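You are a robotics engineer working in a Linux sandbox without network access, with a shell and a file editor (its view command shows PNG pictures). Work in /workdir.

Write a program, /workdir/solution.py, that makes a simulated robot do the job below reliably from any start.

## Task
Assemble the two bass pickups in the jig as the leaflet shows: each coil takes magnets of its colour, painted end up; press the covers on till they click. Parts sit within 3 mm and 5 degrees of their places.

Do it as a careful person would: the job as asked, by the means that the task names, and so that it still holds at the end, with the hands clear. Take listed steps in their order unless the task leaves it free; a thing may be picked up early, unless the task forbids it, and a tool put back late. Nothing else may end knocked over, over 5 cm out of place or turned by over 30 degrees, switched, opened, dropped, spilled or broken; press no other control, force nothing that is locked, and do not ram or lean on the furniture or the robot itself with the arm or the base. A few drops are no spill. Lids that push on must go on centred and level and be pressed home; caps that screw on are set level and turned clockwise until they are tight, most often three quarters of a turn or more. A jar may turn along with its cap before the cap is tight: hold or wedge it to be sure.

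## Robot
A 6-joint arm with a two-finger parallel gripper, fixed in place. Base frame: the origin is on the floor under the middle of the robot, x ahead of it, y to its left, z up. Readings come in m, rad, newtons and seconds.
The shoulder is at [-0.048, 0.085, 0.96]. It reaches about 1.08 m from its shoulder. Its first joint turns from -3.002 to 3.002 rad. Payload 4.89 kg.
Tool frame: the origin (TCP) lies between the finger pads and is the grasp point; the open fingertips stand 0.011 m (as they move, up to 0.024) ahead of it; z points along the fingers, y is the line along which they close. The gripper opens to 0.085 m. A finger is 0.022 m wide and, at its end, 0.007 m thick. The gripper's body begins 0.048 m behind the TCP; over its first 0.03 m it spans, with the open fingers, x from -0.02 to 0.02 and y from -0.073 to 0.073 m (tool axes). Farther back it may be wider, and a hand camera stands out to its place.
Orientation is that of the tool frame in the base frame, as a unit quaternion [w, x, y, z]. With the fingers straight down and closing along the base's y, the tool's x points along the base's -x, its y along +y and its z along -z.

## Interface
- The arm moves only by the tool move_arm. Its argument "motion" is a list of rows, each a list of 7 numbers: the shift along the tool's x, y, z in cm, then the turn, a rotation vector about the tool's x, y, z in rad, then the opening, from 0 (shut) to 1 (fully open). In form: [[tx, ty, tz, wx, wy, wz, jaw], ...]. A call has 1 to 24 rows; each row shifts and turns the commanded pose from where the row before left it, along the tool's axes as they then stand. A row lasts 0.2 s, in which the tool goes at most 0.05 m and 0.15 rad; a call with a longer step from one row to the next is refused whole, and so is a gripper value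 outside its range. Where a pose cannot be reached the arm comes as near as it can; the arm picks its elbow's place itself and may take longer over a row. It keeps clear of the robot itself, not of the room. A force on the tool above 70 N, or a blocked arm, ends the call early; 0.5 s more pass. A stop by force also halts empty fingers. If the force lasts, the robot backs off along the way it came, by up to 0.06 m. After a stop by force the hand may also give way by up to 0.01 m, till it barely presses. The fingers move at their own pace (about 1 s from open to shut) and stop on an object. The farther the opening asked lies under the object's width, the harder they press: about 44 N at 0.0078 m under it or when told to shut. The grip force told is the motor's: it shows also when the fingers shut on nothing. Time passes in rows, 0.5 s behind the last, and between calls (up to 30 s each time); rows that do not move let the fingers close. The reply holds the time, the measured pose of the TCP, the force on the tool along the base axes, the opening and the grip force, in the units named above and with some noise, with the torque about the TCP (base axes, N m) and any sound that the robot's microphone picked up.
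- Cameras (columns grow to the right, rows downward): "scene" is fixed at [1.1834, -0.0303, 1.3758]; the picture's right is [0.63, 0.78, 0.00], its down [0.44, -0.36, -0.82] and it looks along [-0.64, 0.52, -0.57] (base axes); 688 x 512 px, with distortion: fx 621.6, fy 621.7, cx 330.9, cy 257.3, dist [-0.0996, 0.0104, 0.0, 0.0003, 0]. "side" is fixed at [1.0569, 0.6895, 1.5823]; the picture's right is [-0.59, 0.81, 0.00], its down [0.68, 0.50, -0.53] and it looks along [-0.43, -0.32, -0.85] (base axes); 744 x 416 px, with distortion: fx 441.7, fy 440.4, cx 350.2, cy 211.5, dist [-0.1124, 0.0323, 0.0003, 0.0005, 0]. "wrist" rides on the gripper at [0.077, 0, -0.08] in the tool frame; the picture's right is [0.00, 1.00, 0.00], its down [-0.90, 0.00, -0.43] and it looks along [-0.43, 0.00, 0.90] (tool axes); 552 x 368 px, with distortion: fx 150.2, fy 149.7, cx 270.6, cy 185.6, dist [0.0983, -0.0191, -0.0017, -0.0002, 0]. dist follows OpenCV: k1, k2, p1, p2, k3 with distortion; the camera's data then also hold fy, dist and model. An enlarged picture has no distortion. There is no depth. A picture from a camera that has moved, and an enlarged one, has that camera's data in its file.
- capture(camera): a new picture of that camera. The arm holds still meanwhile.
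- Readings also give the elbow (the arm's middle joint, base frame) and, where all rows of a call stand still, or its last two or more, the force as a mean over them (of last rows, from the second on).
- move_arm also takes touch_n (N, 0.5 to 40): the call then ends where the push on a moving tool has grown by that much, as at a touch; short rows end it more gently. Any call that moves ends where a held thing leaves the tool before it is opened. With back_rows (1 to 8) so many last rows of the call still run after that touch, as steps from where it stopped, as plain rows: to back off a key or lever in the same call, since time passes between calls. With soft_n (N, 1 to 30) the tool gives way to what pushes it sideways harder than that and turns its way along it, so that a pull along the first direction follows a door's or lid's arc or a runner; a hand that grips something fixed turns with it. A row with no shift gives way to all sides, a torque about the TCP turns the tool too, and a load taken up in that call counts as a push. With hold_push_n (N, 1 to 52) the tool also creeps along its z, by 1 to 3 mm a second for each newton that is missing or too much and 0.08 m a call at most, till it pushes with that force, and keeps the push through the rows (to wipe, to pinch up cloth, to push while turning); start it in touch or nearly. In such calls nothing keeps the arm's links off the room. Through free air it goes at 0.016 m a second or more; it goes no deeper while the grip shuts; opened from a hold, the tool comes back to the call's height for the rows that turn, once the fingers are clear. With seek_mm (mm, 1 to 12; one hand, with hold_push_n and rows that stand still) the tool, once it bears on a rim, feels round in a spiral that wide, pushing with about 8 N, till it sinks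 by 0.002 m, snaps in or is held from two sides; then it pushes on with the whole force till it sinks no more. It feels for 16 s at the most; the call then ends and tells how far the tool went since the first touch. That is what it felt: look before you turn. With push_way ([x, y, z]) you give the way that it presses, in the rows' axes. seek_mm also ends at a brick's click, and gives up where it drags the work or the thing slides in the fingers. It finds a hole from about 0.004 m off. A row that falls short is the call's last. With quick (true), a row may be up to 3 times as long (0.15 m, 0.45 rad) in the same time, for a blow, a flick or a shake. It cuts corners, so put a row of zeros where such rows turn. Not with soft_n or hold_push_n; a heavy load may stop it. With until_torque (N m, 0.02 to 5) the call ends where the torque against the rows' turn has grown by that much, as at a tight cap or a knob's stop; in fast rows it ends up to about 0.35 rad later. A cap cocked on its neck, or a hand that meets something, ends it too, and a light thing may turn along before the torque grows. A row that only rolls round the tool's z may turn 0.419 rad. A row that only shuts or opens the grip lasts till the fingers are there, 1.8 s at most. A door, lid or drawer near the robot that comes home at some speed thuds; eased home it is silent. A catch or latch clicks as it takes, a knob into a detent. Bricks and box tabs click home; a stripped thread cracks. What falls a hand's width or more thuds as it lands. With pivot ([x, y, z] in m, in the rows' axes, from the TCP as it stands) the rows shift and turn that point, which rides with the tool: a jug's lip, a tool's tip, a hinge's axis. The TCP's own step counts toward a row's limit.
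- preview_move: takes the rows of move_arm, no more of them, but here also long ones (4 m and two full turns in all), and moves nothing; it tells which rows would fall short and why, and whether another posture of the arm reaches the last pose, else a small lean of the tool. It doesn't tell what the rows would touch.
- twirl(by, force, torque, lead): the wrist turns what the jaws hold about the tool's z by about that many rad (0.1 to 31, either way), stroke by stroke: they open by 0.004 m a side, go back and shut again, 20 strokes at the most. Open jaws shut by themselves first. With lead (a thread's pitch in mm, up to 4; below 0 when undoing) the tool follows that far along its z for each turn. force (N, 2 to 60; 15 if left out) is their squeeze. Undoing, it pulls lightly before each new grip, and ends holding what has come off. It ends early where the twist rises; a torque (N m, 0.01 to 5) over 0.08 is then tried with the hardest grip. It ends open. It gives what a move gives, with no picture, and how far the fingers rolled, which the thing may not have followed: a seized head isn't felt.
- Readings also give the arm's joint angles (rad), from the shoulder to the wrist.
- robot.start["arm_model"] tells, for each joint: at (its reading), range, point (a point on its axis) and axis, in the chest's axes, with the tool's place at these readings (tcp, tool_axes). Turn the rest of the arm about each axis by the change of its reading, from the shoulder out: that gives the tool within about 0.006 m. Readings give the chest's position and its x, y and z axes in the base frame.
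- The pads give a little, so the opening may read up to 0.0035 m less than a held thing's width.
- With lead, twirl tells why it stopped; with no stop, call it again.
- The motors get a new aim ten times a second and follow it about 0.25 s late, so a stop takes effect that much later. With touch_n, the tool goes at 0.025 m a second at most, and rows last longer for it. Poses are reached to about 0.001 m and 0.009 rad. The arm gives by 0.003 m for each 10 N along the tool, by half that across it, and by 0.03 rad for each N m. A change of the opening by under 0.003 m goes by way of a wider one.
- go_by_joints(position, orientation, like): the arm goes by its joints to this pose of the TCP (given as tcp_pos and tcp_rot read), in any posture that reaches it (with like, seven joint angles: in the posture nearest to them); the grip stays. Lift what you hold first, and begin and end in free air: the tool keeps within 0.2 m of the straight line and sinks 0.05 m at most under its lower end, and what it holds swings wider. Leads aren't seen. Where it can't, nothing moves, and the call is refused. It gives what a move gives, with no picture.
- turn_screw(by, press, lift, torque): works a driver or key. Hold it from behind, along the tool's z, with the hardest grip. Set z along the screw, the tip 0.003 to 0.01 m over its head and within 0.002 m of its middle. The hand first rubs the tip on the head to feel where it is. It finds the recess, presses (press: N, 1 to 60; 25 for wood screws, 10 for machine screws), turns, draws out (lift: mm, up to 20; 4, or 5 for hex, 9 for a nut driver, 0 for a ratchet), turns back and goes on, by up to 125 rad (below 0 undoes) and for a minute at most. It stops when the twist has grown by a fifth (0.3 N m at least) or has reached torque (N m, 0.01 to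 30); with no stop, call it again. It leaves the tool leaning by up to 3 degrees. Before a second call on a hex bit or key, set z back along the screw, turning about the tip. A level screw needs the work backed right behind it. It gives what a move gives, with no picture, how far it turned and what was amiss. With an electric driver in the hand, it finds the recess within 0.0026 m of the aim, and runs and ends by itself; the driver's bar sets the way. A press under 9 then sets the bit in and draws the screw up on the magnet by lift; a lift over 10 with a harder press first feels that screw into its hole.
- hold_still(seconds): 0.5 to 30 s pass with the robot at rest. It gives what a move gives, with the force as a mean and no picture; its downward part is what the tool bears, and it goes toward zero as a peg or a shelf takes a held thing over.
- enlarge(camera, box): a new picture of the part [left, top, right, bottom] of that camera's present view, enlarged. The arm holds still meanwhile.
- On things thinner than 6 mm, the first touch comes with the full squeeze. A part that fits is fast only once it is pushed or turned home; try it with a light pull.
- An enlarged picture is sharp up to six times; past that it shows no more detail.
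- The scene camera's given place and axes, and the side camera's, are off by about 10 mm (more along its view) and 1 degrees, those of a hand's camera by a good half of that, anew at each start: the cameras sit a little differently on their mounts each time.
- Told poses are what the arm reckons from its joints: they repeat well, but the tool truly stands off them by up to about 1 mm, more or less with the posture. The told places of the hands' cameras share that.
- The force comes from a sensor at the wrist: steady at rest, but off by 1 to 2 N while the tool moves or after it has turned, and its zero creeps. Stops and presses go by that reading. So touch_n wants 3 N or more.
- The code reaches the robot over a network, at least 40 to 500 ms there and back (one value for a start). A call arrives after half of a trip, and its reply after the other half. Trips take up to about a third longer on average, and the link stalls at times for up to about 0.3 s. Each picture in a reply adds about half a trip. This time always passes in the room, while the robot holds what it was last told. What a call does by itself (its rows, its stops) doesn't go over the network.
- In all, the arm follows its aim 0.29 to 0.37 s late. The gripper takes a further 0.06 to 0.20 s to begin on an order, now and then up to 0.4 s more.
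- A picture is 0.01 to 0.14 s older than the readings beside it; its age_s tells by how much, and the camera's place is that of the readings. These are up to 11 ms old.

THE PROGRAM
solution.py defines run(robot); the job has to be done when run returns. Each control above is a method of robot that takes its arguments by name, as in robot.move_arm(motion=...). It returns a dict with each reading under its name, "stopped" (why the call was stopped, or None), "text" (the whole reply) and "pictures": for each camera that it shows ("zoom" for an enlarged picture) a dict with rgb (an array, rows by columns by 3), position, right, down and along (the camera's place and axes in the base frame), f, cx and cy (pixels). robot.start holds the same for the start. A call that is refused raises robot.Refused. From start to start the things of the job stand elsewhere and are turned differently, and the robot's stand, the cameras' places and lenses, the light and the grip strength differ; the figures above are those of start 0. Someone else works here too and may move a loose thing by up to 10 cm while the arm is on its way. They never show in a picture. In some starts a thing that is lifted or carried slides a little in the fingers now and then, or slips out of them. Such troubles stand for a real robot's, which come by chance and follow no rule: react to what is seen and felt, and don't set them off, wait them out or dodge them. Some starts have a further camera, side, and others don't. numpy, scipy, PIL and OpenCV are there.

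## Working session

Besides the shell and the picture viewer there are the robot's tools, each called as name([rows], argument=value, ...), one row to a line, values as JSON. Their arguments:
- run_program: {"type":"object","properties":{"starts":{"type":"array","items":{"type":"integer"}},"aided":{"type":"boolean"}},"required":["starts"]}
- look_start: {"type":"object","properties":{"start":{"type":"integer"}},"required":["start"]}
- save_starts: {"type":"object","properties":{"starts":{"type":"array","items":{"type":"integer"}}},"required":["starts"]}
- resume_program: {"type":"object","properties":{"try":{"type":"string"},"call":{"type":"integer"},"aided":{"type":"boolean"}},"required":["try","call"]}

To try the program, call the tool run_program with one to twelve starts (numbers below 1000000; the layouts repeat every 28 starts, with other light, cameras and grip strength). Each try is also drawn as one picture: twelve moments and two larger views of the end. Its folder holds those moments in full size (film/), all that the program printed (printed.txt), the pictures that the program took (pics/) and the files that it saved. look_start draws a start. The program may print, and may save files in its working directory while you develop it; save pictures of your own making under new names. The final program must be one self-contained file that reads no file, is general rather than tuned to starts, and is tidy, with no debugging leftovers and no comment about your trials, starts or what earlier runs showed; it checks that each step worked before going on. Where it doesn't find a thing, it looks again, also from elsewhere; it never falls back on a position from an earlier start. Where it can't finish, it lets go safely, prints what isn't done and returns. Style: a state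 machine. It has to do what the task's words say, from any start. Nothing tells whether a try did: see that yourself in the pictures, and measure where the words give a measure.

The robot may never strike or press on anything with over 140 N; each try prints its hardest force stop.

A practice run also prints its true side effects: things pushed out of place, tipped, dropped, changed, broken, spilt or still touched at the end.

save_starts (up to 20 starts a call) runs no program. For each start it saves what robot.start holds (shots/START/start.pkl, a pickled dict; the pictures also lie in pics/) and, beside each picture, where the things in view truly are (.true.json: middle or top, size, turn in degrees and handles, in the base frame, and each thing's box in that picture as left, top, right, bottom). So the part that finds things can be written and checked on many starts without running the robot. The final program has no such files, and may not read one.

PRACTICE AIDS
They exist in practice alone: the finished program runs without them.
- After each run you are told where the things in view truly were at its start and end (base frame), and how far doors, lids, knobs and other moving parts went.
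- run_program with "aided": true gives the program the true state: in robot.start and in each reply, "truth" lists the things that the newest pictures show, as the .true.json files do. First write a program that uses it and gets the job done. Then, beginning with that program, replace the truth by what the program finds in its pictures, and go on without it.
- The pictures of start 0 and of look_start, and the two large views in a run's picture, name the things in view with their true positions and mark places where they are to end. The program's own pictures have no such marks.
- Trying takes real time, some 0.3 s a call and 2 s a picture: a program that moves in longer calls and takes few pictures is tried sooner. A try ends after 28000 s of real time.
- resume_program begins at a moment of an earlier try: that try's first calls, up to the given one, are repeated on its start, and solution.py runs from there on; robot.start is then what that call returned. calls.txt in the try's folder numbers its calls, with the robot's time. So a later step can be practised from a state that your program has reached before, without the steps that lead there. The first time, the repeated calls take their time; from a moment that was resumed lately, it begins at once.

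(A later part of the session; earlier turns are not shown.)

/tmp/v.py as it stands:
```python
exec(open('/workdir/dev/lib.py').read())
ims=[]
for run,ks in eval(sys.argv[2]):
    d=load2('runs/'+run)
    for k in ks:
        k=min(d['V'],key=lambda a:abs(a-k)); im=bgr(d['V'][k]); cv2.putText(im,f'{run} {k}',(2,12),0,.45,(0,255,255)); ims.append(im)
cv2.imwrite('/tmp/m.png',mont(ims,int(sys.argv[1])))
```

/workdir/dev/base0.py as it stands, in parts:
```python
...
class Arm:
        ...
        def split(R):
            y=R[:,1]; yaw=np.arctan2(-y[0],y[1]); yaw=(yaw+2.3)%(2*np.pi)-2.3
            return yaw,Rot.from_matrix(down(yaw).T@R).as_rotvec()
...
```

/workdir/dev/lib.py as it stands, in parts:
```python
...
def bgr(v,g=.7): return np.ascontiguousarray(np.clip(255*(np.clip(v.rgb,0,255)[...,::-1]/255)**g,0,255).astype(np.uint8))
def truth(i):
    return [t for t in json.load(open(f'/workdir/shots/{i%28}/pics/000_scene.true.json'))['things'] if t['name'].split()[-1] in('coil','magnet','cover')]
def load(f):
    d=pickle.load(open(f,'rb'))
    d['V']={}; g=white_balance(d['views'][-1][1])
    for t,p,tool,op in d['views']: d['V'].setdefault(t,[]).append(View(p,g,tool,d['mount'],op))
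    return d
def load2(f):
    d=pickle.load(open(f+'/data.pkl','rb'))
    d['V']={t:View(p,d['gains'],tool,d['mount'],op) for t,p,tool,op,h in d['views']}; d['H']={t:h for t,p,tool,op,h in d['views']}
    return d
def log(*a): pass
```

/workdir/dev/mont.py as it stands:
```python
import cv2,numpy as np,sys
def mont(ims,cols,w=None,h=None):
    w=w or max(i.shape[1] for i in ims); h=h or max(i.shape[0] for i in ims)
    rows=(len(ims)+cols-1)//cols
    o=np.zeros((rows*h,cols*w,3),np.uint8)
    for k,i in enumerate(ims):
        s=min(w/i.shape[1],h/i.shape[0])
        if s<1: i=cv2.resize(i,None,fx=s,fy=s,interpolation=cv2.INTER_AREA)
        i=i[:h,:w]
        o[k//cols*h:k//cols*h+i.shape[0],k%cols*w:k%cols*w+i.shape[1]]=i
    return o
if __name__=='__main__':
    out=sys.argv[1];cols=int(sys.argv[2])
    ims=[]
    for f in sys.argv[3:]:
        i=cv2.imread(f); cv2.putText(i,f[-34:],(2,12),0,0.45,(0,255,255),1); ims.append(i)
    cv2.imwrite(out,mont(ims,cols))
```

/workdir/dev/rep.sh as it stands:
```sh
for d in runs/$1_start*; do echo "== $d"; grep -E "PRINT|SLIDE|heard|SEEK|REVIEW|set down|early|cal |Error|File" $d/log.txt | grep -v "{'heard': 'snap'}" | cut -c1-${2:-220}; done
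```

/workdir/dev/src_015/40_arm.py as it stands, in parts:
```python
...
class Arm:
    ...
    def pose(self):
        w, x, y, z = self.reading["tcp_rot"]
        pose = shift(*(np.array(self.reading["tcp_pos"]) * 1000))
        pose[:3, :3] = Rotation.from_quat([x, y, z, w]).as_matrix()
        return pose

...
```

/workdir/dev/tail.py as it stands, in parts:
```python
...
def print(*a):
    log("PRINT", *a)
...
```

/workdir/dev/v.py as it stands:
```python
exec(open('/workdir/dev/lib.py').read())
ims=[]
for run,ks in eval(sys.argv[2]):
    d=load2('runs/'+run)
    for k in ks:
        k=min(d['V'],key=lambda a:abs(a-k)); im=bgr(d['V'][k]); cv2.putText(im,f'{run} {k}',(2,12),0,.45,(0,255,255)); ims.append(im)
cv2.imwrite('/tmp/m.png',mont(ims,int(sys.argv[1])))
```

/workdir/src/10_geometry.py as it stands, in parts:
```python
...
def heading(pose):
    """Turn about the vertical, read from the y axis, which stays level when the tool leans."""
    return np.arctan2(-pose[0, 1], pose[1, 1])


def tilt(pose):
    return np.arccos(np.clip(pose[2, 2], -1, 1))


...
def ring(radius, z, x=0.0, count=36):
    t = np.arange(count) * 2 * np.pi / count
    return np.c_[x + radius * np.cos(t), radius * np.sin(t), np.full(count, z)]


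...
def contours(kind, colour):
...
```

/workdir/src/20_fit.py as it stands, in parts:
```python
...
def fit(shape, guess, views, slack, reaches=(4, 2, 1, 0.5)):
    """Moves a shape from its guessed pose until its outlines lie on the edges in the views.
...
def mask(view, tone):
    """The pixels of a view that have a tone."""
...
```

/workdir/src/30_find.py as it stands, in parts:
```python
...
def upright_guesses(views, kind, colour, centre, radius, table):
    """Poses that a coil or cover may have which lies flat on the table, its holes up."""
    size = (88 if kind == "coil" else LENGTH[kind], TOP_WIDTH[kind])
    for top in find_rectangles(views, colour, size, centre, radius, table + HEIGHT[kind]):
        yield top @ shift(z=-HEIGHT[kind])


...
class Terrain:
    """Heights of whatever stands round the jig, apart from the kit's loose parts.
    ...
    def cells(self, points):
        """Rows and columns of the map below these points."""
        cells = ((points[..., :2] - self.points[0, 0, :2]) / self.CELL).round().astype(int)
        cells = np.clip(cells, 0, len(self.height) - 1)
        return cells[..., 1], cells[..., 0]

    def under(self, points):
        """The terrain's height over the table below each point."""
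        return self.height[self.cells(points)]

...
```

```bash
cd /workdir && sh dev/rep.sh 017 170 | awk '{k=$0; sub(/^\[[0-9]+\] /,"",k); if(k!=p) print; p=k}'; tail -n 40 runs/017_start21/log.txt | cut -c1-330
```

```text
== runs/017_start10
[26] cal 12 [565.73 405.05 760.22] -0.35 0.22 [ 74.79  -5.99 -74.89]
[274] SLIDE cream cover [-0.34 -0.15 -3.56  0.   -0.15  0.1 ] 0.82
[307] PRINT Both pickups are assembled.
== runs/017_start12
[26] cal 12 [564.46 505.23 759.39] 1.12 0.23 [ 75.82  -8.1  -74.42]
[273] PRINT choose: no cream cover is within reach
[313] PRINT examine: the cream cover is not where it was
[414] PRINT Both pickups are assembled.
== runs/017_start16
[26] cal 12 [665.5  454.49 759.76] -0.83 0.20 [ 75.72   3.42 -72.46]
[42] PRINT examine: the blue coil is not where it was
[240] PRINT examine: the red magnet is not where it was
[441] PRINT Not fitted: red magnet, red magnet, cream cover, black cover
== runs/017_start18
[26] cal 12 [615.01 504.75 760.3 ] -1.53 0.22 [ 72.26  -1.06 -70.53]
[313] PRINT Both pickups are assembled.
== runs/017_start21
[26] cal 12 [515.43 504.83 761.81] -0.24 0.23 [ 70.25   1.27 -73.62]
[153] PRINT examine: the blue magnet is not where it was
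[354] PRINT Not fitted: blue magnet, red magnet, red magnet, red magnet, red magnet, cream cover, black cover
== runs/017_start27
[26] cal 12 [565.03 504.5  759.68] -2.44 0.24 [ 76.06  -1.   -71.6 ]
[156] set down [460.03 609.5  744.43] lying True 0.19 yaw 2.88 lean [-32.11   0.  ]
[166]  touched early -1.01
[171] set down [460.03 609.5  749.18] upright True 0.36 yaw -0.00 lean [-37.4   0. ]
[338] PRINT Both pickups are assembled.
[197]   review red coil [ 0.39  0.05 -0.2 ] 0.96
[209] survey 6 black cover [389 542 749] 0.88 4; cream cover [606 335 750] 1.00 1; blue magnet [669 484 755] 0.64 0; red magnet [547 410 751] 0.96 0; red magnet [467 367 751] 1.00 0; red magnet [371 620 752] 1.00 0; red magnet [712 419 751] 1.00 0
[209] choose blue magnet [668.93 483.93 755.46] cost 0.00 yaw 1.57 lean [ 0. -0.] upright False 20.50
[213] PRINT examine: the blue magnet is not where it was
[217]   review blue coil [-0.08  0.22  0.08] 0.99
[217]   review red coil [ 0.31 -0.08 -0.01] 0.95
[229] survey 6 cream cover [606 335 749] 1.00 1; black cover [765 698 763] 0.89 90; blue magnet [669 484 755] 0.70 0; red magnet [547 409 751] 0.92 0; red magnet [466 367 751] 1.00 0; red magnet [751 683 786] 0.68 180; red magnet [729 682 779] 0.64 91; red magnet [771 678 777] 0.64 92; red magnet [786 695 752] 0.78 91; red magne
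[229] choose blue magnet [668.78 483.76 755.44] cost 0.00 yaw 1.57 lean [0. 0.] upright False 20.50
[233] PRINT examine: the blue magnet is not where it was
[237]   review blue coil [0.02 0.29 0.  ] 1.00
[237]   review red coil [ 0.31 -0.01 -0.12] 0.96
[249] survey 6 black cover [388 542 749] 0.85 4; cream cover [606 335 750] 0.99 1; blue magnet [669 484 756] 0.70 0; red magnet [466 367 751] 1.00 0; red magnet [547 410 751] 1.00 0; red magnet [371 620 752] 1.00 0; red magnet [712 419 752] 1.00 0
[249] choose blue magnet [668.8  483.68 755.62] cost 0.00 yaw 1.57 lean [0. 0.] upright False 20.50
[253] PRINT examine: the blue magnet is not where it was
[257]   review blue coil [0.19 0.37 0.23] 1.00
[257]   review red coil [0.48 0.05 0.1 ] 0.96
[269] survey 6 black cover [389 542 749] 0.84 4; cream cover [606 336 750] 0.99 1; blue magnet [669 484 755] 0.68 0; red magnet [547 409 752] 1.00 0; red magnet [467 367 751] 1.00 0; red magnet [371 620 752] 1.00 0; red magnet [712 419 751] 1.00 0
[269] choose blue magnet [668.89 483.94 755.31] cost 0.00 yaw 1.57 lean [0. 0.] upright False 20.50
[273] PRINT examine: the blue magnet is not where it was
[277]   review blue coil [-0.2   0.34 -0.1 ] 0.99
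[277]   review red coil [ 0.14  0.08 -0.19] 0.99
[289] survey 6 cream cover [606 336 751] 1.00 1; black cover [777 695 760] 0.88 115; blue magnet [669 484 755] 0.72 0; blue magnet [457 541 768] 0.56 180; red magnet [546 409 752] 1.00 0; red magnet [466 367 752] 1.00 0; red magnet [771 680 778] 0.61 90; red magnet [763 665 800] 0.69 90; red magnet [750 667 802] 0.64 90; red mag
[289] choose blue magnet [668.61 484.36 755.38] cost 0.00 yaw 1.57 lean [0. 0.] upright False 20.50
[293] PRINT examine: the blue magnet is not where it was
[297]   review blue coil [0.11 0.2  0.05] 0.99
[297]   review red coil [ 0.35 -0.12 -0.12] 0.98
[309] survey 6 black cover [389 542 749] 0.84 4; cream cover [606 335 751] 0.99 1; blue magnet [669 484 755] 0.77 0; blue magnet [456 541 770] 0.56 180; red magnet [547 409 752] 1.00 0; red magnet [467 366 752] 1.00 0; red magnet [371 620 752] 1.00 0; red magnet [712 419 752] 1.00 0
[309] choose blue magnet [669.04 483.72 755.33] cost 0.00 yaw 1.57 lean [0. 0.] upright False 20.50
[313] PRINT examine: the blue magnet is not where it was
[317]   review blue coil [0.03 0.26 0.16] 0.99
[317]   review red coil [ 0.22 -0.03  0.1 ] 0.98
[329] survey 6 black cover [388 542 749] 0.87 4; cream cover [606 336 750] 1.00 1; blue magnet [669 484 756] 0.78 0; red magnet [547 409 751] 0.96 0; red magnet [467 367 751] 1.00 0; red magnet [712 419 752] 1.00 0; red magnet [371 620 752] 1.00 0
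[329] choose blue magnet [668.96 484.17 755.64] cost 0.00 yaw 1.57 lean [ 0. -0.] upright False 20.50
[333] PRINT examine: the blue magnet is not where it was
[337]   review blue coil [0.15 0.3  0.05] 0.99
[337]   review red coil [ 0.47 -0.01 -0.06] 0.96
[349] survey 6 black cover [389 542 749] 0.84 4; cream cover [606 335 750] 1.00 1; blue magnet [669 484 756] 0.69 0; blue magnet [464 544 760] 0.57 91; red magnet [547 409 751] 0.96 0; red magnet [467 367 751] 1.00 0; red magnet [371 620 752] 1.00 0; red magnet [712 419 751] 0.95 0
[349] choose blue magnet [668.67 483.62 755.94] cost 0.00 yaw 1.57 lean [0. 0.] upright False 20.50
[353] PRINT examine: the blue magnet is not where it was
[354] PRINT Not fitted: blue magnet, red magnet, red magnet, red magnet, red magnet, cream cover, black cover
```

```bash
cd /workdir && cat dev/lib.py | head -60; grep -E "survey|choose|PRINT" runs/017_start12/log.txt | cut -c1-420 | tail -n 12; sed -n '/^\[14[0-9]\]/,/^\[154\]/p' runs/017_start21/log.txt | cut -c1-200 | head -20; ls runs; du -sh runs
```

```text
import glob,sys,pickle,json,numpy as np
np.set_printoptions(precision=2,suppress=True,linewidth=170)
for f in sorted(glob.glob('/workdir/src/[0-9]*.py')): exec(compile(open(f).read(),f,'exec'))
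sys.path.insert(0,'/workdir/dev')
from mont import mont
def bgr(v,g=.7): return np.ascontiguousarray(np.clip(255*(np.clip(v.rgb,0,255)[...,::-1]/255)**g,0,255).astype(np.uint8))
def truth(i):
    return [t for t in json.load(open(f'/workdir/shots/{i%28}/pics/000_scene.true.json'))['things'] if t['name'].split()[-1] in('coil','magnet','cover')]
def load(f):
    d=pickle.load(open(f,'rb'))
    d['V']={}; g=white_balance(d['views'][-1][1])
    for t,p,tool,op in d['views']: d['V'].setdefault(t,[]).append(View(p,g,tool,d['mount'],op))
    return d
def load2(f):
    d=pickle.load(open(f+'/data.pkl','rb'))
    d['V']={t:View(p,d['gains'],tool,d['mount'],op) for t,p,tool,op,h in d['views']}; d['H']={t:h for t,p,tool,op,h in d['views']}
    return d
def log(*a): pass
[289] survey 6 black cover [400 294 748] 0.99 0
[307] survey 15 black cover [400 294 747] 0.94 1; cream cover [608 802 755] 0.71 131
[307] choose cream cover [608.32 801.68 755.  ] cost 358.32 yaw -0.24 lean [ 0.18 40.7 ] lying False 26.80
[313] PRINT examine: the cream cover is not where it was
[329] survey 6 black cover [401 294 747] 0.99 0
[347] survey 15 black cover [401 294 747] 0.94 1; cream cover [877 232 754] 0.63 75
[347] choose cream cover [876.82 232.31 753.59] cost 30.18 yaw 0.00 lean [ -0.01 -14.74] lying False 26.80
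[351] PRINT examine: the cream cover is not where it was
[367] survey 6 black cover [401 294 748] 0.99 0; cream cover [527 316 749] 0.91 2
[367] choose cream cover [527.09 316.12 748.6 ] cost 3.12 yaw -1.55 lean [-0.5  -1.51] upright False 37.30
[388] choose black cover [400.58 293.84 747.76] cost 1.49 yaw 3.06 lean [0.22 0.07] upright False 37.30
[414] PRINT Both pickups are assembled.
[140]  settled [-0.22  0.17 15.67] [ 0.   1.7 -0.6]
[141]  down False [0.06 0.06 7.22] -0.29
[145]  touch -0.42
[146]  pressed 8 -0.42 
[149]   review blue coil [ 0.25  0.32 -0.02] 0.99
[149]   review red coil [ 0.44  0.01 -0.03] 0.97
[149] choose blue magnet [668.81 483.39 768.71] cost 0.00 yaw 1.57 lean [-0. -0.] inverted False 20.50
[153] PRINT examine: the blue magnet is not where it was
[157]   review blue coil [0.13 0.4  0.15] 1.00
[157]   review red coil [ 0.43  0.11 -0.01] 0.96
[169] survey 6 black cover [389 542 749] 0.90 5; cream cover [607 336 751] 1.00 1; blue magnet [669 484 755] 0.69 0; red magnet [547 409 752] 1.00 0; red magnet [467 367 751] 1.00 0; red magnet [371 6
[169] choose blue magnet [669.11 483.91 755.46] cost 0.00 yaw 1.57 lean [ 0. -0.] upright False 20.50
[173] PRINT examine: the blue magnet is not where it was
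[177]   review blue coil [-0.01  0.32  0.08] 0.99
[177]   review red coil [ 0.28 -0.    0.01] 0.98
[189] survey 6 black cover [389 542 749] 0.85 3; cream cover [606 335 751] 1.00 1; blue magnet [669 484 756] 0.65 0; blue magnet [457 540 769] 0.56 180; red magnet [547 409 752] 0.96 0; red magnet [46
[189] choose blue magnet [668.83 483.89 755.8 ] cost 0.00 yaw 1.57 lean [ 0. -0.] upright False 20.50
[193] PRINT examine: the blue magnet is not where it was
[197]   review blue coil [ 0.19  0.39 -0.01] 0.98
[197]   review red coil [ 0.39  0.05 -0.2 ] 0.96
003_start27
004_start0
005_start0
006_start0
007_start11
007_start20
007_start22
007_start28
007_start4
007_start44
007_start49
007_start55
007_start6
007_start9
008_start0
009_start0
010_start0
010_start4
010_start49
010_start55
011_start0
012_start1
012_start16
012_start18
012_start27
013_start27
014_start0
015_start1
015_start2
015_start25
015_start27
015_start3
015_start5
015_start7
015_start8
016_start5
016_start7
017_start10
017_start12
017_start16
017_start18
017_start21
017_start27
1.9G	runs
```

```bash
cd /workdir && grep -E "survey" runs/017_start12/log.txt | cut -c1-620 | head -3; cat > /tmp/t.py <<'E'
exec(open('/workdir/dev/lib.py').read())
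d=load2('/workdir/runs/017_start12')
ks=[k for k in d['V'] if 277<k<=289]; print(ks)
V=[d['V'][k] for k in ks]; jig=d['jig']; table=jig[2,3]-20
for g in upright_guesses(V,'cover','cream',jig[:3,3],380,table):
    print(g[:3,3],np.degrees(heading(g)))
    shape=contours('cover','cream'); outer=shape[:1]; slack=(5,5,5,.15,.1,.1)
    r=fit(outer,g,V,slack,(6,4,2)); print(r.shares, r.pose[:3,3],np.degrees(tilt(r.pose)))
    f=fit(shape,r.pose,V,slack,(2,1,.5)); print(f.shares, f.pose[:3,3],np.degrees(tilt(f.pose)))
ims=[]
for v in V:
    im=bgr(v); m=mask(v,'cream'); im2=im.copy(); im2[m]=(0,255,0); ims+=[im,im2]
cv2.imwrite('/tmp/m.png',mont(ims[:12],4))
E
python /tmp/t.py; cat dev/mont.py
```

```text
[38] survey 6 blue coil [508 409 747] 0.99 2; red coil [410 532 747] 0.93 0; black cover [401 294 747] 0.99 0; blue magnet [657 459 750] 1.00 0; blue magnet [635 390 749] 1.00 0; blue magnet [679 397 749] 0.98 0; blue magnet [659 354 749] 1.00 0; red magnet [467 520 750] 0.98 0; red magnet [450 612 750] 1.00 0; red magnet [734 397 749] 1.00 0; red magnet [351 567 749] 1.00 0
[56] survey 15 blue coil [508 409 747] 0.98 1; red coil [410 532 747] 0.88 0; black cover [401 294 747] 0.95 1; cream cover [512 760 754] 0.70 139; blue magnet [657 459 750] 0.97 0; blue magnet [635 390 749] 1.00 0; blue magnet [679 397 750] 0.99 0; blue magnet [659 354 749] 1.00 0; red magnet [466 520 750] 1.00 0; red magnet [734 397 750] 1.00 0; red magnet [351 567 749] 1.00 0; red magnet [450 612 749] 1.00 0
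[289] survey 6 black cover [400 294 748] 0.99 0
[279, 281, 283, 285, 287, 289]
[175.51 656.28 739.39] 155.0
[0.02] [174.95 655.15 739.36] 0.023984570272595714
[0.08 0.02] [176.06 655.17 738.36] 1.3609076063020897
[241.51 290.28 739.39] 85.0
[0.08] [241.22 290.64 739.61] 1.4682986669034406
[0.09 0.09] [241.03 289.61 739.85] 2.297707990462727
[173.51 510.28 739.39] -0.0
[0.] [173.51 510.28 739.39] 0.0
[0.11 0.  ] [173.   508.84 739.74] 2.8989625965591803
[311.51 374.28 739.39] 90.0
[0.43] [307.43 373.41 740.4 ] 0.9100479369235801
[0.   0.43] [307.28 373.95 740.07] 0.8282042869564007
[245.51 568.28 739.39] 90.0
[0.] [245.51 568.28 739.39] 0.0
[0.02 0.  ] [245.87 568.46 739.13] 0.26459079983452005
import cv2,numpy as np,sys
def mont(ims,cols,w=None,h=None):
    w=w or max(i.shape[1] for i in ims); h=h or max(i.shape[0] for i in ims)
    rows=(len(ims)+cols-1)//cols
    o=np.zeros((rows*h,cols*w,3),np.uint8)
    for k,i in enumerate(ims):
        s=min(w/i.shape[1],h/i.shape[0])
        if s<1: i=cv2.resize(i,None,fx=s,fy=s,interpolation=cv2.INTER_AREA)
        i=i[:h,:w]
        o[k//cols*h:k//cols*h+i.shape[0],k%cols*w:k%cols*w+i.shape[1]]=i
    return o
if __name__=='__main__':
    out=sys.argv[1];cols=int(sys.argv[2])
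    ims=[]
    for f in sys.argv[3:]:
        i=cv2.imread(f); cv2.putText(i,f[-34:],(2,12),0,0.45,(0,255,255),1); ims.append(i)
    cv2.imwrite(out,mont(ims,cols))
```

View /tmp/m.png

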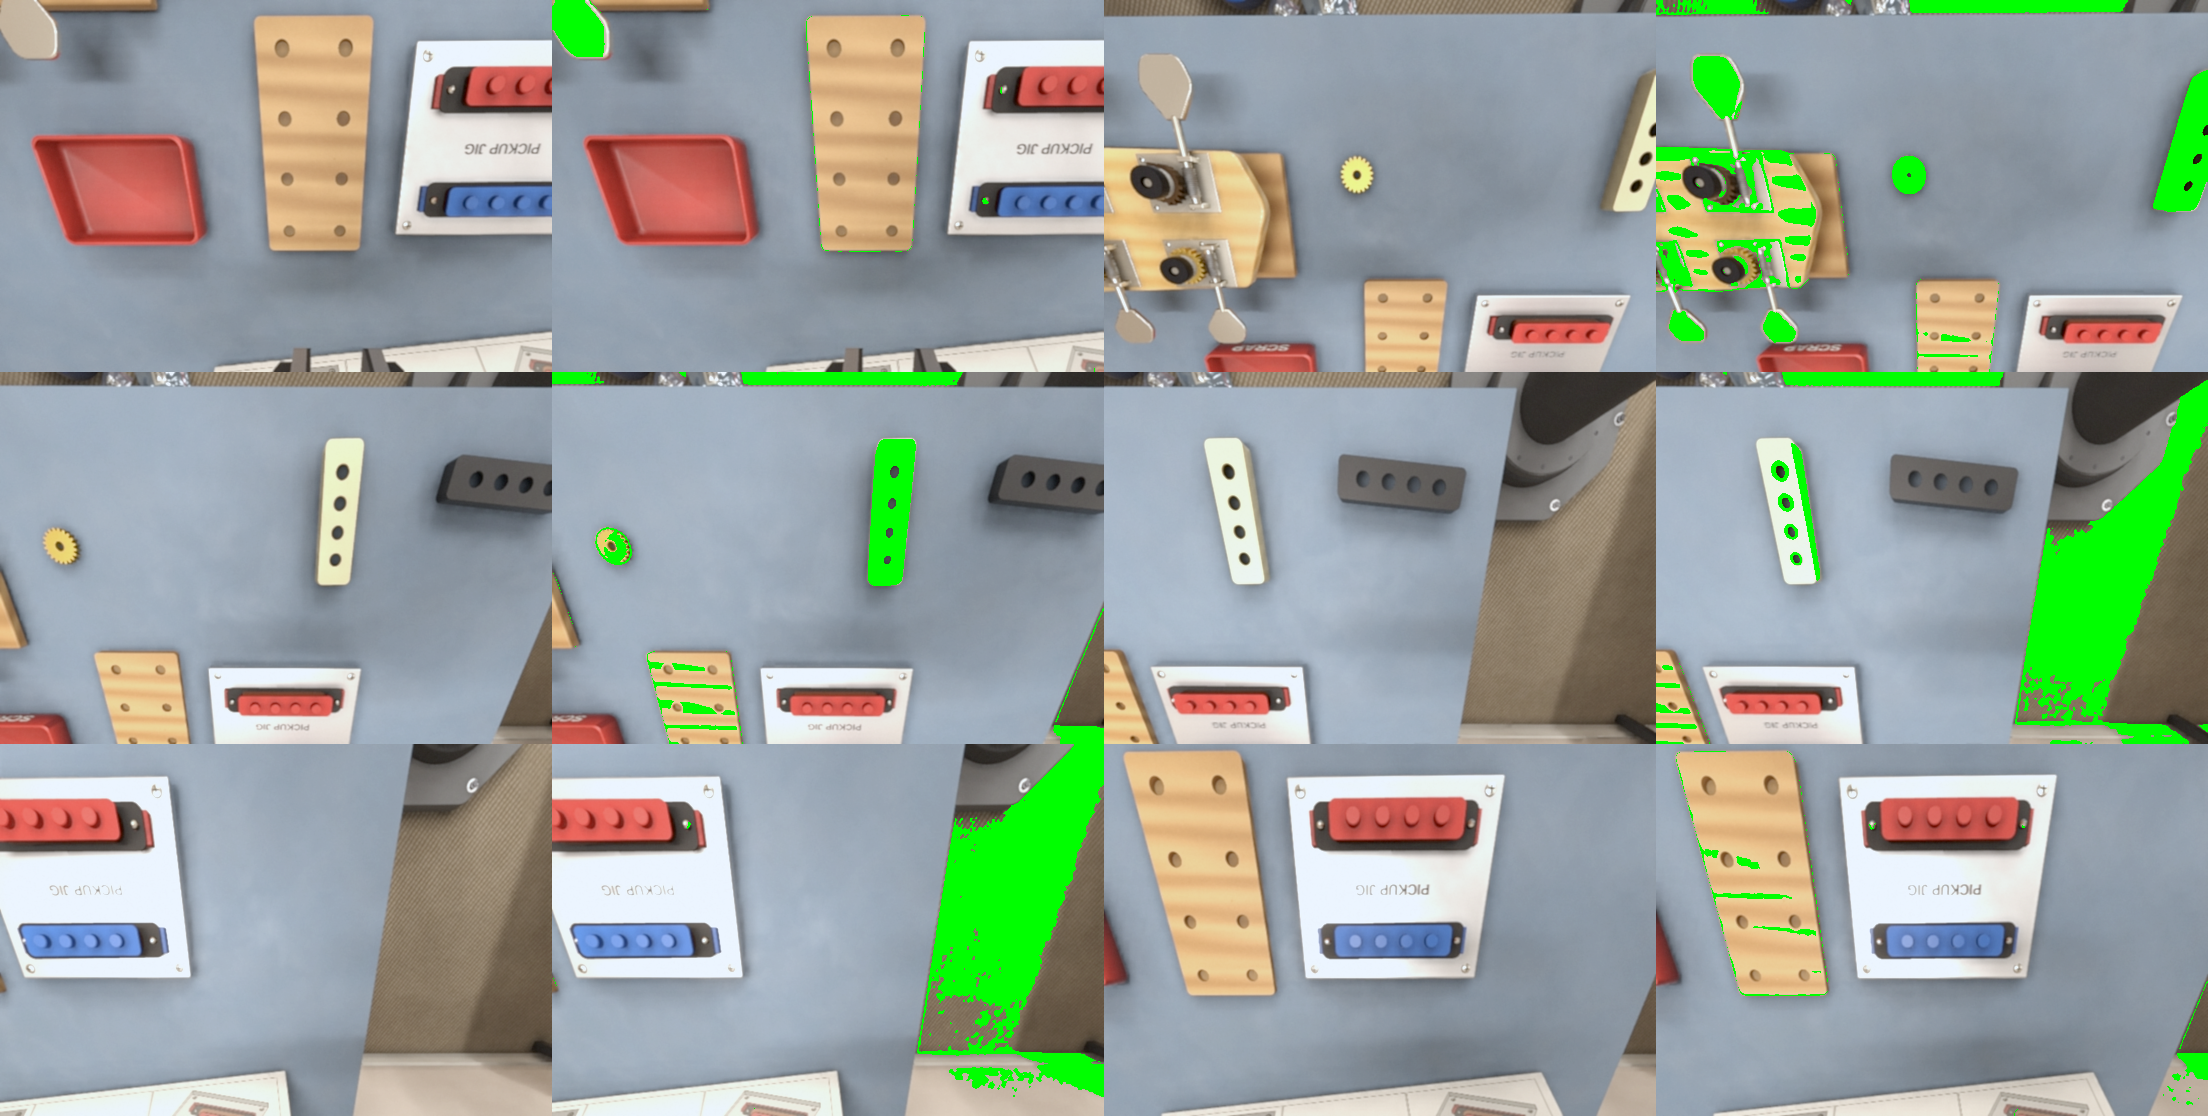

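```bash
cd /workdir && nproc && cat > dev/surveys.py <<'E'
# collects every recorded survey: (run, call, view keys)
import glob,re,os
def all_surveys(pat='0*'):
    out=[]
    for r in sorted(glob.glob(f'/workdir/runs/{pat}')):
        if not (os.path.exists(r+'/data.pkl') and os.path.exists(r+'/log.txt')): continue
        S=[(int(m.group(1)),int(m.group(2))) for m in re.finditer(r'^\[(\d+)\] survey (\d+) ',open(r+'/log.txt').read(),re.M)]
        if S: out.append((r,S))
    return out
if __name__=='__main__':
    for r,S in all_surveys(): print(r[14:],S)
E
python dev/surveys.py; grep -h survey runs/012_start18/log.txt | cut -c1-200; python dev/v.py 3 "[('017_start21',[199,201,209])]"
```

```text
2
012_start1 [(38, 6)]
012_start16 [(38, 6), (157, 6)]
012_start18 [(38, 6), (56, 15), (78, 6), (129, 6), (147, 15), (165, 6), (183, 15), (201, 6), (219, 15), (237, 6), (255, 15), (273, 6), (291, 15), (309, 6), (327, 15), (345, 6), (363, 15), (381, 6), (399, 15), (417, 6), (435, 15), (453, 6), (471, 15)]
012_start27 [(38, 6), (170, 6), (216, 6), (242, 6)]
015_start1 [(38, 6), (62, 6)]
015_start2 [(38, 6)]
015_start25 [(38, 6)]
015_start27 [(38, 6), (330, 6)]
015_start3 [(38, 6)]
015_start5 [(38, 6)]
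015_start7 [(38, 6)]
015_start8 [(38, 6), (56, 15), (306, 6)]
017_start10 [(38, 6)]
017_start12 [(38, 6), (56, 15), (289, 6), (307, 15), (329, 6), (347, 15), (367, 6)]
017_start16 [(38, 6), (58, 6), (256, 6), (276, 6), (296, 6), (316, 6), (336, 6), (356, 6), (376, 6), (396, 6), (416, 6), (436, 6)]
017_start18 [(38, 6)]
017_start21 [(38, 6), (169, 6), (189, 6), (209, 6), (229, 6), (249, 6), (269, 6), (289, 6), (309, 6), (329, 6), (349, 6)]
017_start27 [(38, 6)]
[38] survey 6 blue coil [467 619 748] 0.95 2; red coil [694 357 749] 0.97 1; black cover [465 450 747] 0.88 3; cream cover [527 301 749] 1.00 1; blue magnet [510 480 750] 0.98 0; blue magnet [563 642 
[56] survey 15 blue coil [467 618 748] 0.97 1; red coil [694 357 748] 0.92 2; black cover [466 450 748] 0.90 1; cream cover [527 301 749] 1.00 1; blue magnet [510 480 750] 0.97 0; blue magnet [623 652
[78] survey 6 blue coil [444 558 747] 0.98 1; red coil [694 357 748] 0.88 2; black cover [466 450 747] 0.88 2; cream cover [526 301 749] 0.97 1; blue magnet [510 480 750] 0.97 0; blue magnet [623 652 
[129] survey 6 black cover [465 451 748] 0.88 2; cream cover [527 302 750] 0.93 1; blue magnet [510 480 750] 0.95 0; blue magnet [623 652 749] 1.00 0; blue magnet [563 642 749] 1.00 0; blue magnet [87
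[147] survey 15 black cover [466 450 748] 0.86 1; cream cover [527 301 749] 0.97 1; blue magnet [510 480 750] 0.98 0; blue magnet [623 652 750] 1.00 0; blue magnet [563 642 749] 1.00 0; blue magnet [8
[147] PRINT survey: no loose red coil is in sight
[165] survey 6 black cover [465 450 748] 0.88 3; cream cover [526 301 749] 0.88 1; blue magnet [510 480 750] 0.98 0; blue magnet [563 642 750] 1.00 0; blue magnet [623 652 750] 1.00 0; blue magnet [56
[183] survey 15 black cover [465 450 748] 0.86 0; cream cover [526 301 749] 1.00 1; blue magnet [510 480 750] 0.97 0; blue magnet [623 652 750] 1.00 0; blue magnet [563 642 750] 1.00 0; blue magnet [5
[183] PRINT survey: no loose red coil is in sight
[201] survey 6 black cover [466 450 747] 0.88 0; cream cover [526 301 749] 0.99 1; blue magnet [510 480 749] 0.98 0; blue magnet [623 652 750] 1.00 0; blue magnet [563 641 749] 1.00 0; blue magnet [86
[219] survey 15 black cover [466 450 748] 0.87 1; cream cover [526 301 749] 1.00 0; blue magnet [510 480 750] 0.98 0; blue magnet [623 652 750] 0.99 0; blue magnet [563 642 749] 1.00 0; blue magnet [5
[219] PRINT survey: no loose red coil is in sight
[237] survey 6 black cover [465 451 747] 0.88 2; cream cover [526 302 749] 0.98 1; blue magnet [510 480 750] 0.99 0; blue magnet [623 652 750] 0.98 0; blue magnet [563 642 750] 1.00 0; blue magnet [56
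[255] survey 15 black cover [466 450 748] 0.89 1; cream cover [526 301 748] 0.99 0; blue magnet [510 480 750] 0.96 0; blue magnet [623 652 750] 1.00 0; blue magnet [563 642 749] 1.00 0; blue magnet [8
[255] PRINT survey: no loose red coil is in sight
[273] survey 6 black cover [465 451 747] 0.88 4; cream cover [527 301 750] 0.97 1; blue magnet [510 480 750] 0.99 0; blue magnet [623 652 750] 1.00 0; blue magnet [563 642 749] 1.00 0; blue magnet [87
[291] survey 15 black cover [466 450 748] 0.89 1; cream cover [527 301 749] 0.98 1; blue magnet [510 480 750] 0.98 0; blue magnet [623 652 749] 1.00 0; blue magnet [563 642 749] 1.00 0; blue magnet [8
[291] PRINT survey: no loose red coil is in sight
[309] survey 6 black cover [465 450 748] 0.89 5; cream cover [526 301 750] 0.96 1; blue magnet [510 480 750] 1.00 0; blue magnet [563 641 750] 1.00 0; blue magnet [623 651 750] 1.00 0; blue magnet [87
[327] survey 15 black cover [465 450 748] 0.86 3; cream cover [527 301 749] 0.98 1; blue magnet [510 480 750] 0.98 0; blue magnet [623 652 750] 0.99 0; blue magnet [563 641 750] 1.00 0; blue magnet [8
[327] PRINT survey: no loose red coil is in sight
[345] survey 6 black cover [465 451 748] 0.88 4; cream cover [527 301 749] 0.98 1; blue magnet [510 480 750] 0.97 0; blue magnet [623 652 750] 1.00 0; blue magnet [563 642 750] 1.00 0; blue magnet [87
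[363] survey 15 black cover [465 450 748] 0.87 2; cream cover [526 301 749] 0.99 0; blue magnet [510 480 750] 0.94 0; blue magnet [623 652 750] 0.99 0; blue magnet [563 642 750] 0.99 0; blue magnet [8
[363] PRINT survey: no loose red coil is in sight
[381] survey 6 black cover [465 450 748] 0.90 5; cream cover [526 301 750] 0.97 1; blue magnet [510 480 750] 0.98 0; blue magnet [563 641 749] 1.00 0; blue magnet [623 652 750] 1.00 0; blue magnet [87
[399] survey 15 black cover [465 450 748] 0.81 3; cream cover [526 301 750] 0.98 1; blue magnet [510 480 750] 0.97 0; blue magnet [623 652 750] 1.00 0; blue magnet [563 641 749] 1.00 0; blue magnet [8
[399] PRINT survey: no loose red coil is in sight
[417] survey 6 black cover [465 451 748] 0.88 4; cream cover [526 301 749] 0.94 1; blue magnet [510 480 750] 1.00 0; blue magnet [563 642 749] 1.00 0; blue magnet [623 652 749] 1.00 0; blue magnet [87
[435] survey 15 black cover [465 451 748] 0.89 2; cream cover [526 301 749] 0.99 1; blue magnet [510 480 750] 0.98 0; blue magnet [623 652 749] 0.99 0; blue magnet [563 642 749] 1.00 0; blue magnet [8
[435] PRINT survey: no loose red coil is in sight
[453] survey 6 black cover [465 451 748] 0.81 6; cream cover [527 302 750] 0.87 1; blue magnet [510 480 750] 0.98 0; blue magnet [623 652 750] 1.00 0; blue magnet [563 642 750] 1.00 0; blue magnet [56
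[471] survey 15 black cover [465 450 748] 0.81 4; cream cover [527 301 749] 0.97 1; blue magnet [510 480 750] 0.95 0; blue magnet [623 652 750] 0.98 0; blue magnet [563 642 750] 1.00 0; blue magnet [8
[471] PRINT survey: no loose red coil is in sight
```

View /tmp/m.png

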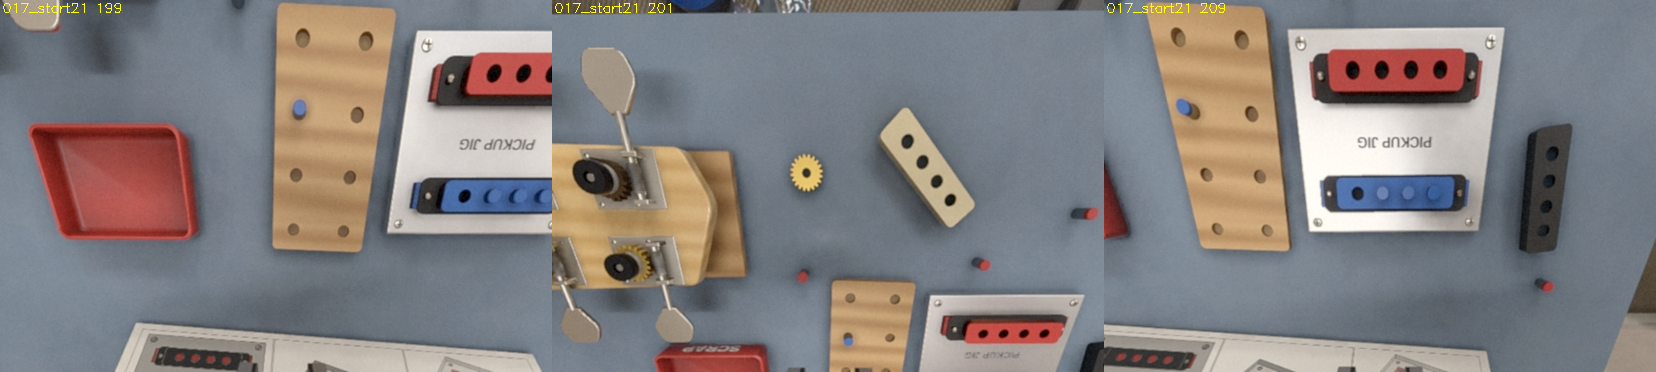

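```bash
cd /workdir && cat > /tmp/t.py <<'E'
exec(open('/workdir/dev/lib.py').read())
import time
from surveys import all_surveys
ims=[]
for r,S in all_surveys():
    d=load2(r); n=int(r.split('start')[1]); ks=sorted(d['V'])
    for call,cnt in S[:1]+[s for s in S if s[1]==15][:1]:
        V=[d['V'][k] for k in ks if k<=call][-cnt:]
        t0=time.time(); T=Terrain(V,d['jig'],[]); dt=time.time()-t0
        P=np.array([t['middle'] for t in truth(n)])*1000
        print(r[14:],cnt,round(dt,2),T.under(P).astype(int), [round(float(T.low[T.cells(p+ring(22,0))].mean()),1) for p in P])
        if len(ims)<12 and (cnt==15 or n in (21,16,25)):
            im=cv2.applyColorMap(np.clip(T.height*3,0,255).astype(np.uint8),cv2.COLORMAP_JET); im=cv2.resize(im,None,fx=3,fy=3,interpolation=0)
            for rr,cc in zip(*T.cells(P)): cv2.circle(im,(int(cc*3+1),int(rr*3+1)),2,(255,255,255),-1)
            im=im[::-1].copy(); cv2.putText(im,f'{r[14:]} {cnt}',(3,14),0,.5,(255,255,255)); ims.append(im)
cv2.imwrite('/tmp/m.png',mont(ims,4))
E
python /tmp/t.py
```

```text
Traceback (most recent call last):
  File "/tmp/t.py", line 10, in <module>
    P=np.array([t['middle'] for t in truth(n)])*1000
                ~^^^^^^^^^^
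KeyError: 'middle'
```

View /tmp/m.png

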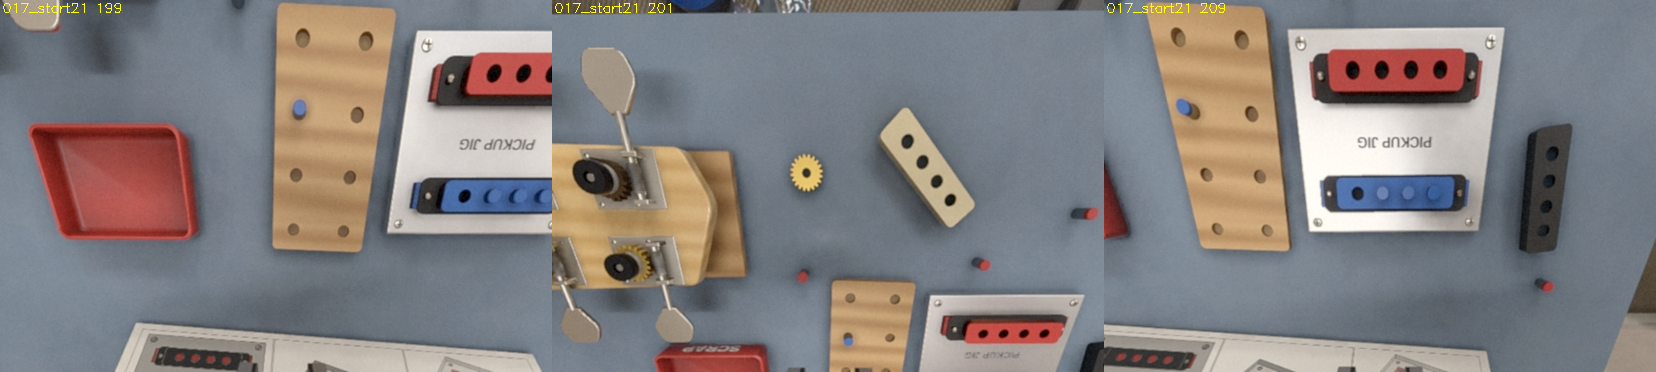

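```bash
cd /workdir && python - <<'E'
import json
t=json.load(open('shots/1/pics/000_scene.true.json'))['things']; print(t[0]); print([(x['name'],list(x)) for x in t if 'middle' not in x][:3])
E
```

```text
{'name': 'red pickup coil', 'centre': [0.399, 0.517, 0.748], 'size': [0.114, 0.027, 0.016], 'yaw': -74.0, 'tilt': 0, 'foot_top_z': [0.74, 0.755], 'box': [274, 260, 320, 308]}
[('red pickup coil', ['name', 'centre', 'size', 'yaw', 'tilt', 'foot_top_z', 'box']), ('red pole magnet', ['name', 'centre', 'size', 'yaw', 'tilt', 'foot_top_z', 'box']), ('red pole magnet', ['name', 'centre', 'size', 'yaw', 'tilt', 'foot_top_z', 'box'])]
```

```bash
cd /workdir && sed -i "s/t\['middle'\]/t['centre']/" /tmp/t.py && python /tmp/t.py
```

```text
012_start1 6 0.81 [46 30 30  0 22 70 22 22 30 22 62 54] [0.5, 1.0, 1.0, 1.0, 1.0, 0.4, 1.0, 1.0, 1.0, 1.0, 0.4, 0.5]
012_start16 6 0.77 [38  0  9 30 30 86 30 30 30 30 62 86] [0.5, 1.0, 1.0, 1.0, 1.0, 0.5, 1.0, 1.0, 1.0, 1.0, 0.6, 0.5]
012_start18 6 0.54 [110  30  30  30  22  62  30  22  30  22  30  54] [0.6, 1.0, 1.0, 0.8, 1.0, 0.6, 1.0, 0.6, 0.5, 1.0, 0.5, 0.4]
012_start18 15 1.08 [38 22 22 30 22 62 22 22 30 22 30 54] [0.6, 1.0, 1.0, 0.5, 1.0, 0.6, 1.0, 1.0, 0.6, 1.0, 0.6, 0.5]
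012_start27 6 0.53 [ 46  30  22  30  30  38  22  30   0  22  38 110] [0.5, 1.0, 1.0, 1.0, 1.0, 0.6, 1.0, 1.0, 0.6, 1.0, 0.3, 0.5]
015_start1 6 0.54 [38 30 30  0 22 70 22 22 22 30 62 54] [0.5, 1.0, 1.0, 1.0, 1.0, 0.4, 1.0, 1.0, 1.0, 1.0, 0.4, 0.5]
015_start2 6 0.52 [46 30 30 22 38 30 30 30 22 22 54 86] [0.6, 1.0, 0.9, 1.0, 1.0, 0.3, 1.0, 1.0, 1.0, 0.8, 0.6, 0.4]
015_start25 6 0.51 [ 46  38  22  30  30  70  30  22  22  22  70 102] [0.6, 1.0, 1.0, 0.8, 1.0, 0.6, 1.0, 1.0, 1.0, 1.0, 0.3, 0.4]
015_start27 6 0.78 [ 46  30  22  30  30  46  22  30   0  30  38 110] [0.5, 1.0, 1.0, 1.0, 1.0, 0.6, 1.0, 1.0, 0.6, 1.0, 0.3, 0.5]
015_start3 6 0.76 [38 30 30 22 22 78 22 22 22 22 38 54] [0.5, 0.7, 1.0, 1.0, 1.0, 0.5, 1.0, 0.8, 1.0, 1.0, 0.6, 0.5]
015_start5 6 0.71 [ 38  22  30  22  22  38 142  22  22  22  78  62] [0.5, 1.0, 1.0, 1.0, 1.0, 0.4, 0.3, 1.0, 1.0, 1.0, 0.5, 0.4]
015_start7 6 0.76 [30 22 30 22 22 94 22 30 30 30 30 54] [0.6, 1.0, 1.0, 1.0, 1.0, 0.6, 1.0, 0.9, 1.0, 1.0, 0.5, 0.5]
015_start8 6 0.76 [ 38  22  30  30  30  62  30  30   0  30  54 102] [0.6, 1.0, 1.0, 1.0, 1.0, 0.4, 1.0, 1.0, 0.8, 1.0, 0.3, 0.4]
015_start8 15 1.05 [38 22 30 30 30 30 30 22 22 22 54 46] [0.6, 1.0, 1.0, 1.0, 1.0, 0.6, 1.0, 1.0, 0.6, 1.0, 0.6, 0.4]
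017_start10 6 0.56 [38 30 22 22 30 46 30 30 22 30 38 54] [0.5, 1.0, 1.0, 1.0, 1.0, 0.4, 1.0, 1.0, 1.0, 1.0, 0.6, 0.1]
017_start12 6 0.57 [38 22 30 30 30 54 22 30  0 30 62 46] [0.6, 1.0, 1.0, 1.0, 1.0, 0.5, 1.0, 1.0, 1.0, 1.0, 0.4, 0.4]
017_start12 15 1.25 [38 22 30 30 30 30 22 30  0 30 62 46] [0.6, 1.0, 1.0, 1.0, 1.0, 0.5, 1.0, 1.0, 1.0, 1.0, 0.6, 0.6]
017_start16 6 0.53 [38  0  9 30 22 38 30 22 30 30 62 86] [0.5, 1.0, 1.0, 1.0, 1.0, 0.5, 1.0, 1.0, 1.0, 1.0, 0.5, 0.5]
017_start18 6 0.52 [110  30  30  30  22  62  30  22  30  22  30  54] [0.6, 1.0, 1.0, 0.8, 1.0, 0.6, 1.0, 0.7, 0.5, 1.0, 0.5, 0.4]
017_start21 6 0.57 [46 22 30 30 30 38 22  9 22 22 38 62] [0.4, 1.0, 1.0, 1.0, 1.0, 0.4, 0.8, 1.0, 1.0, 1.0, 0.6, 0.4]
017_start27 6 0.54 [ 46  30  22  30  30  38  22  30   6  30  38 110] [0.5, 1.0, 1.0, 1.0, 1.0, 0.6, 1.0, 1.0, 0.6, 1.0, 0.3, 0.5]
```

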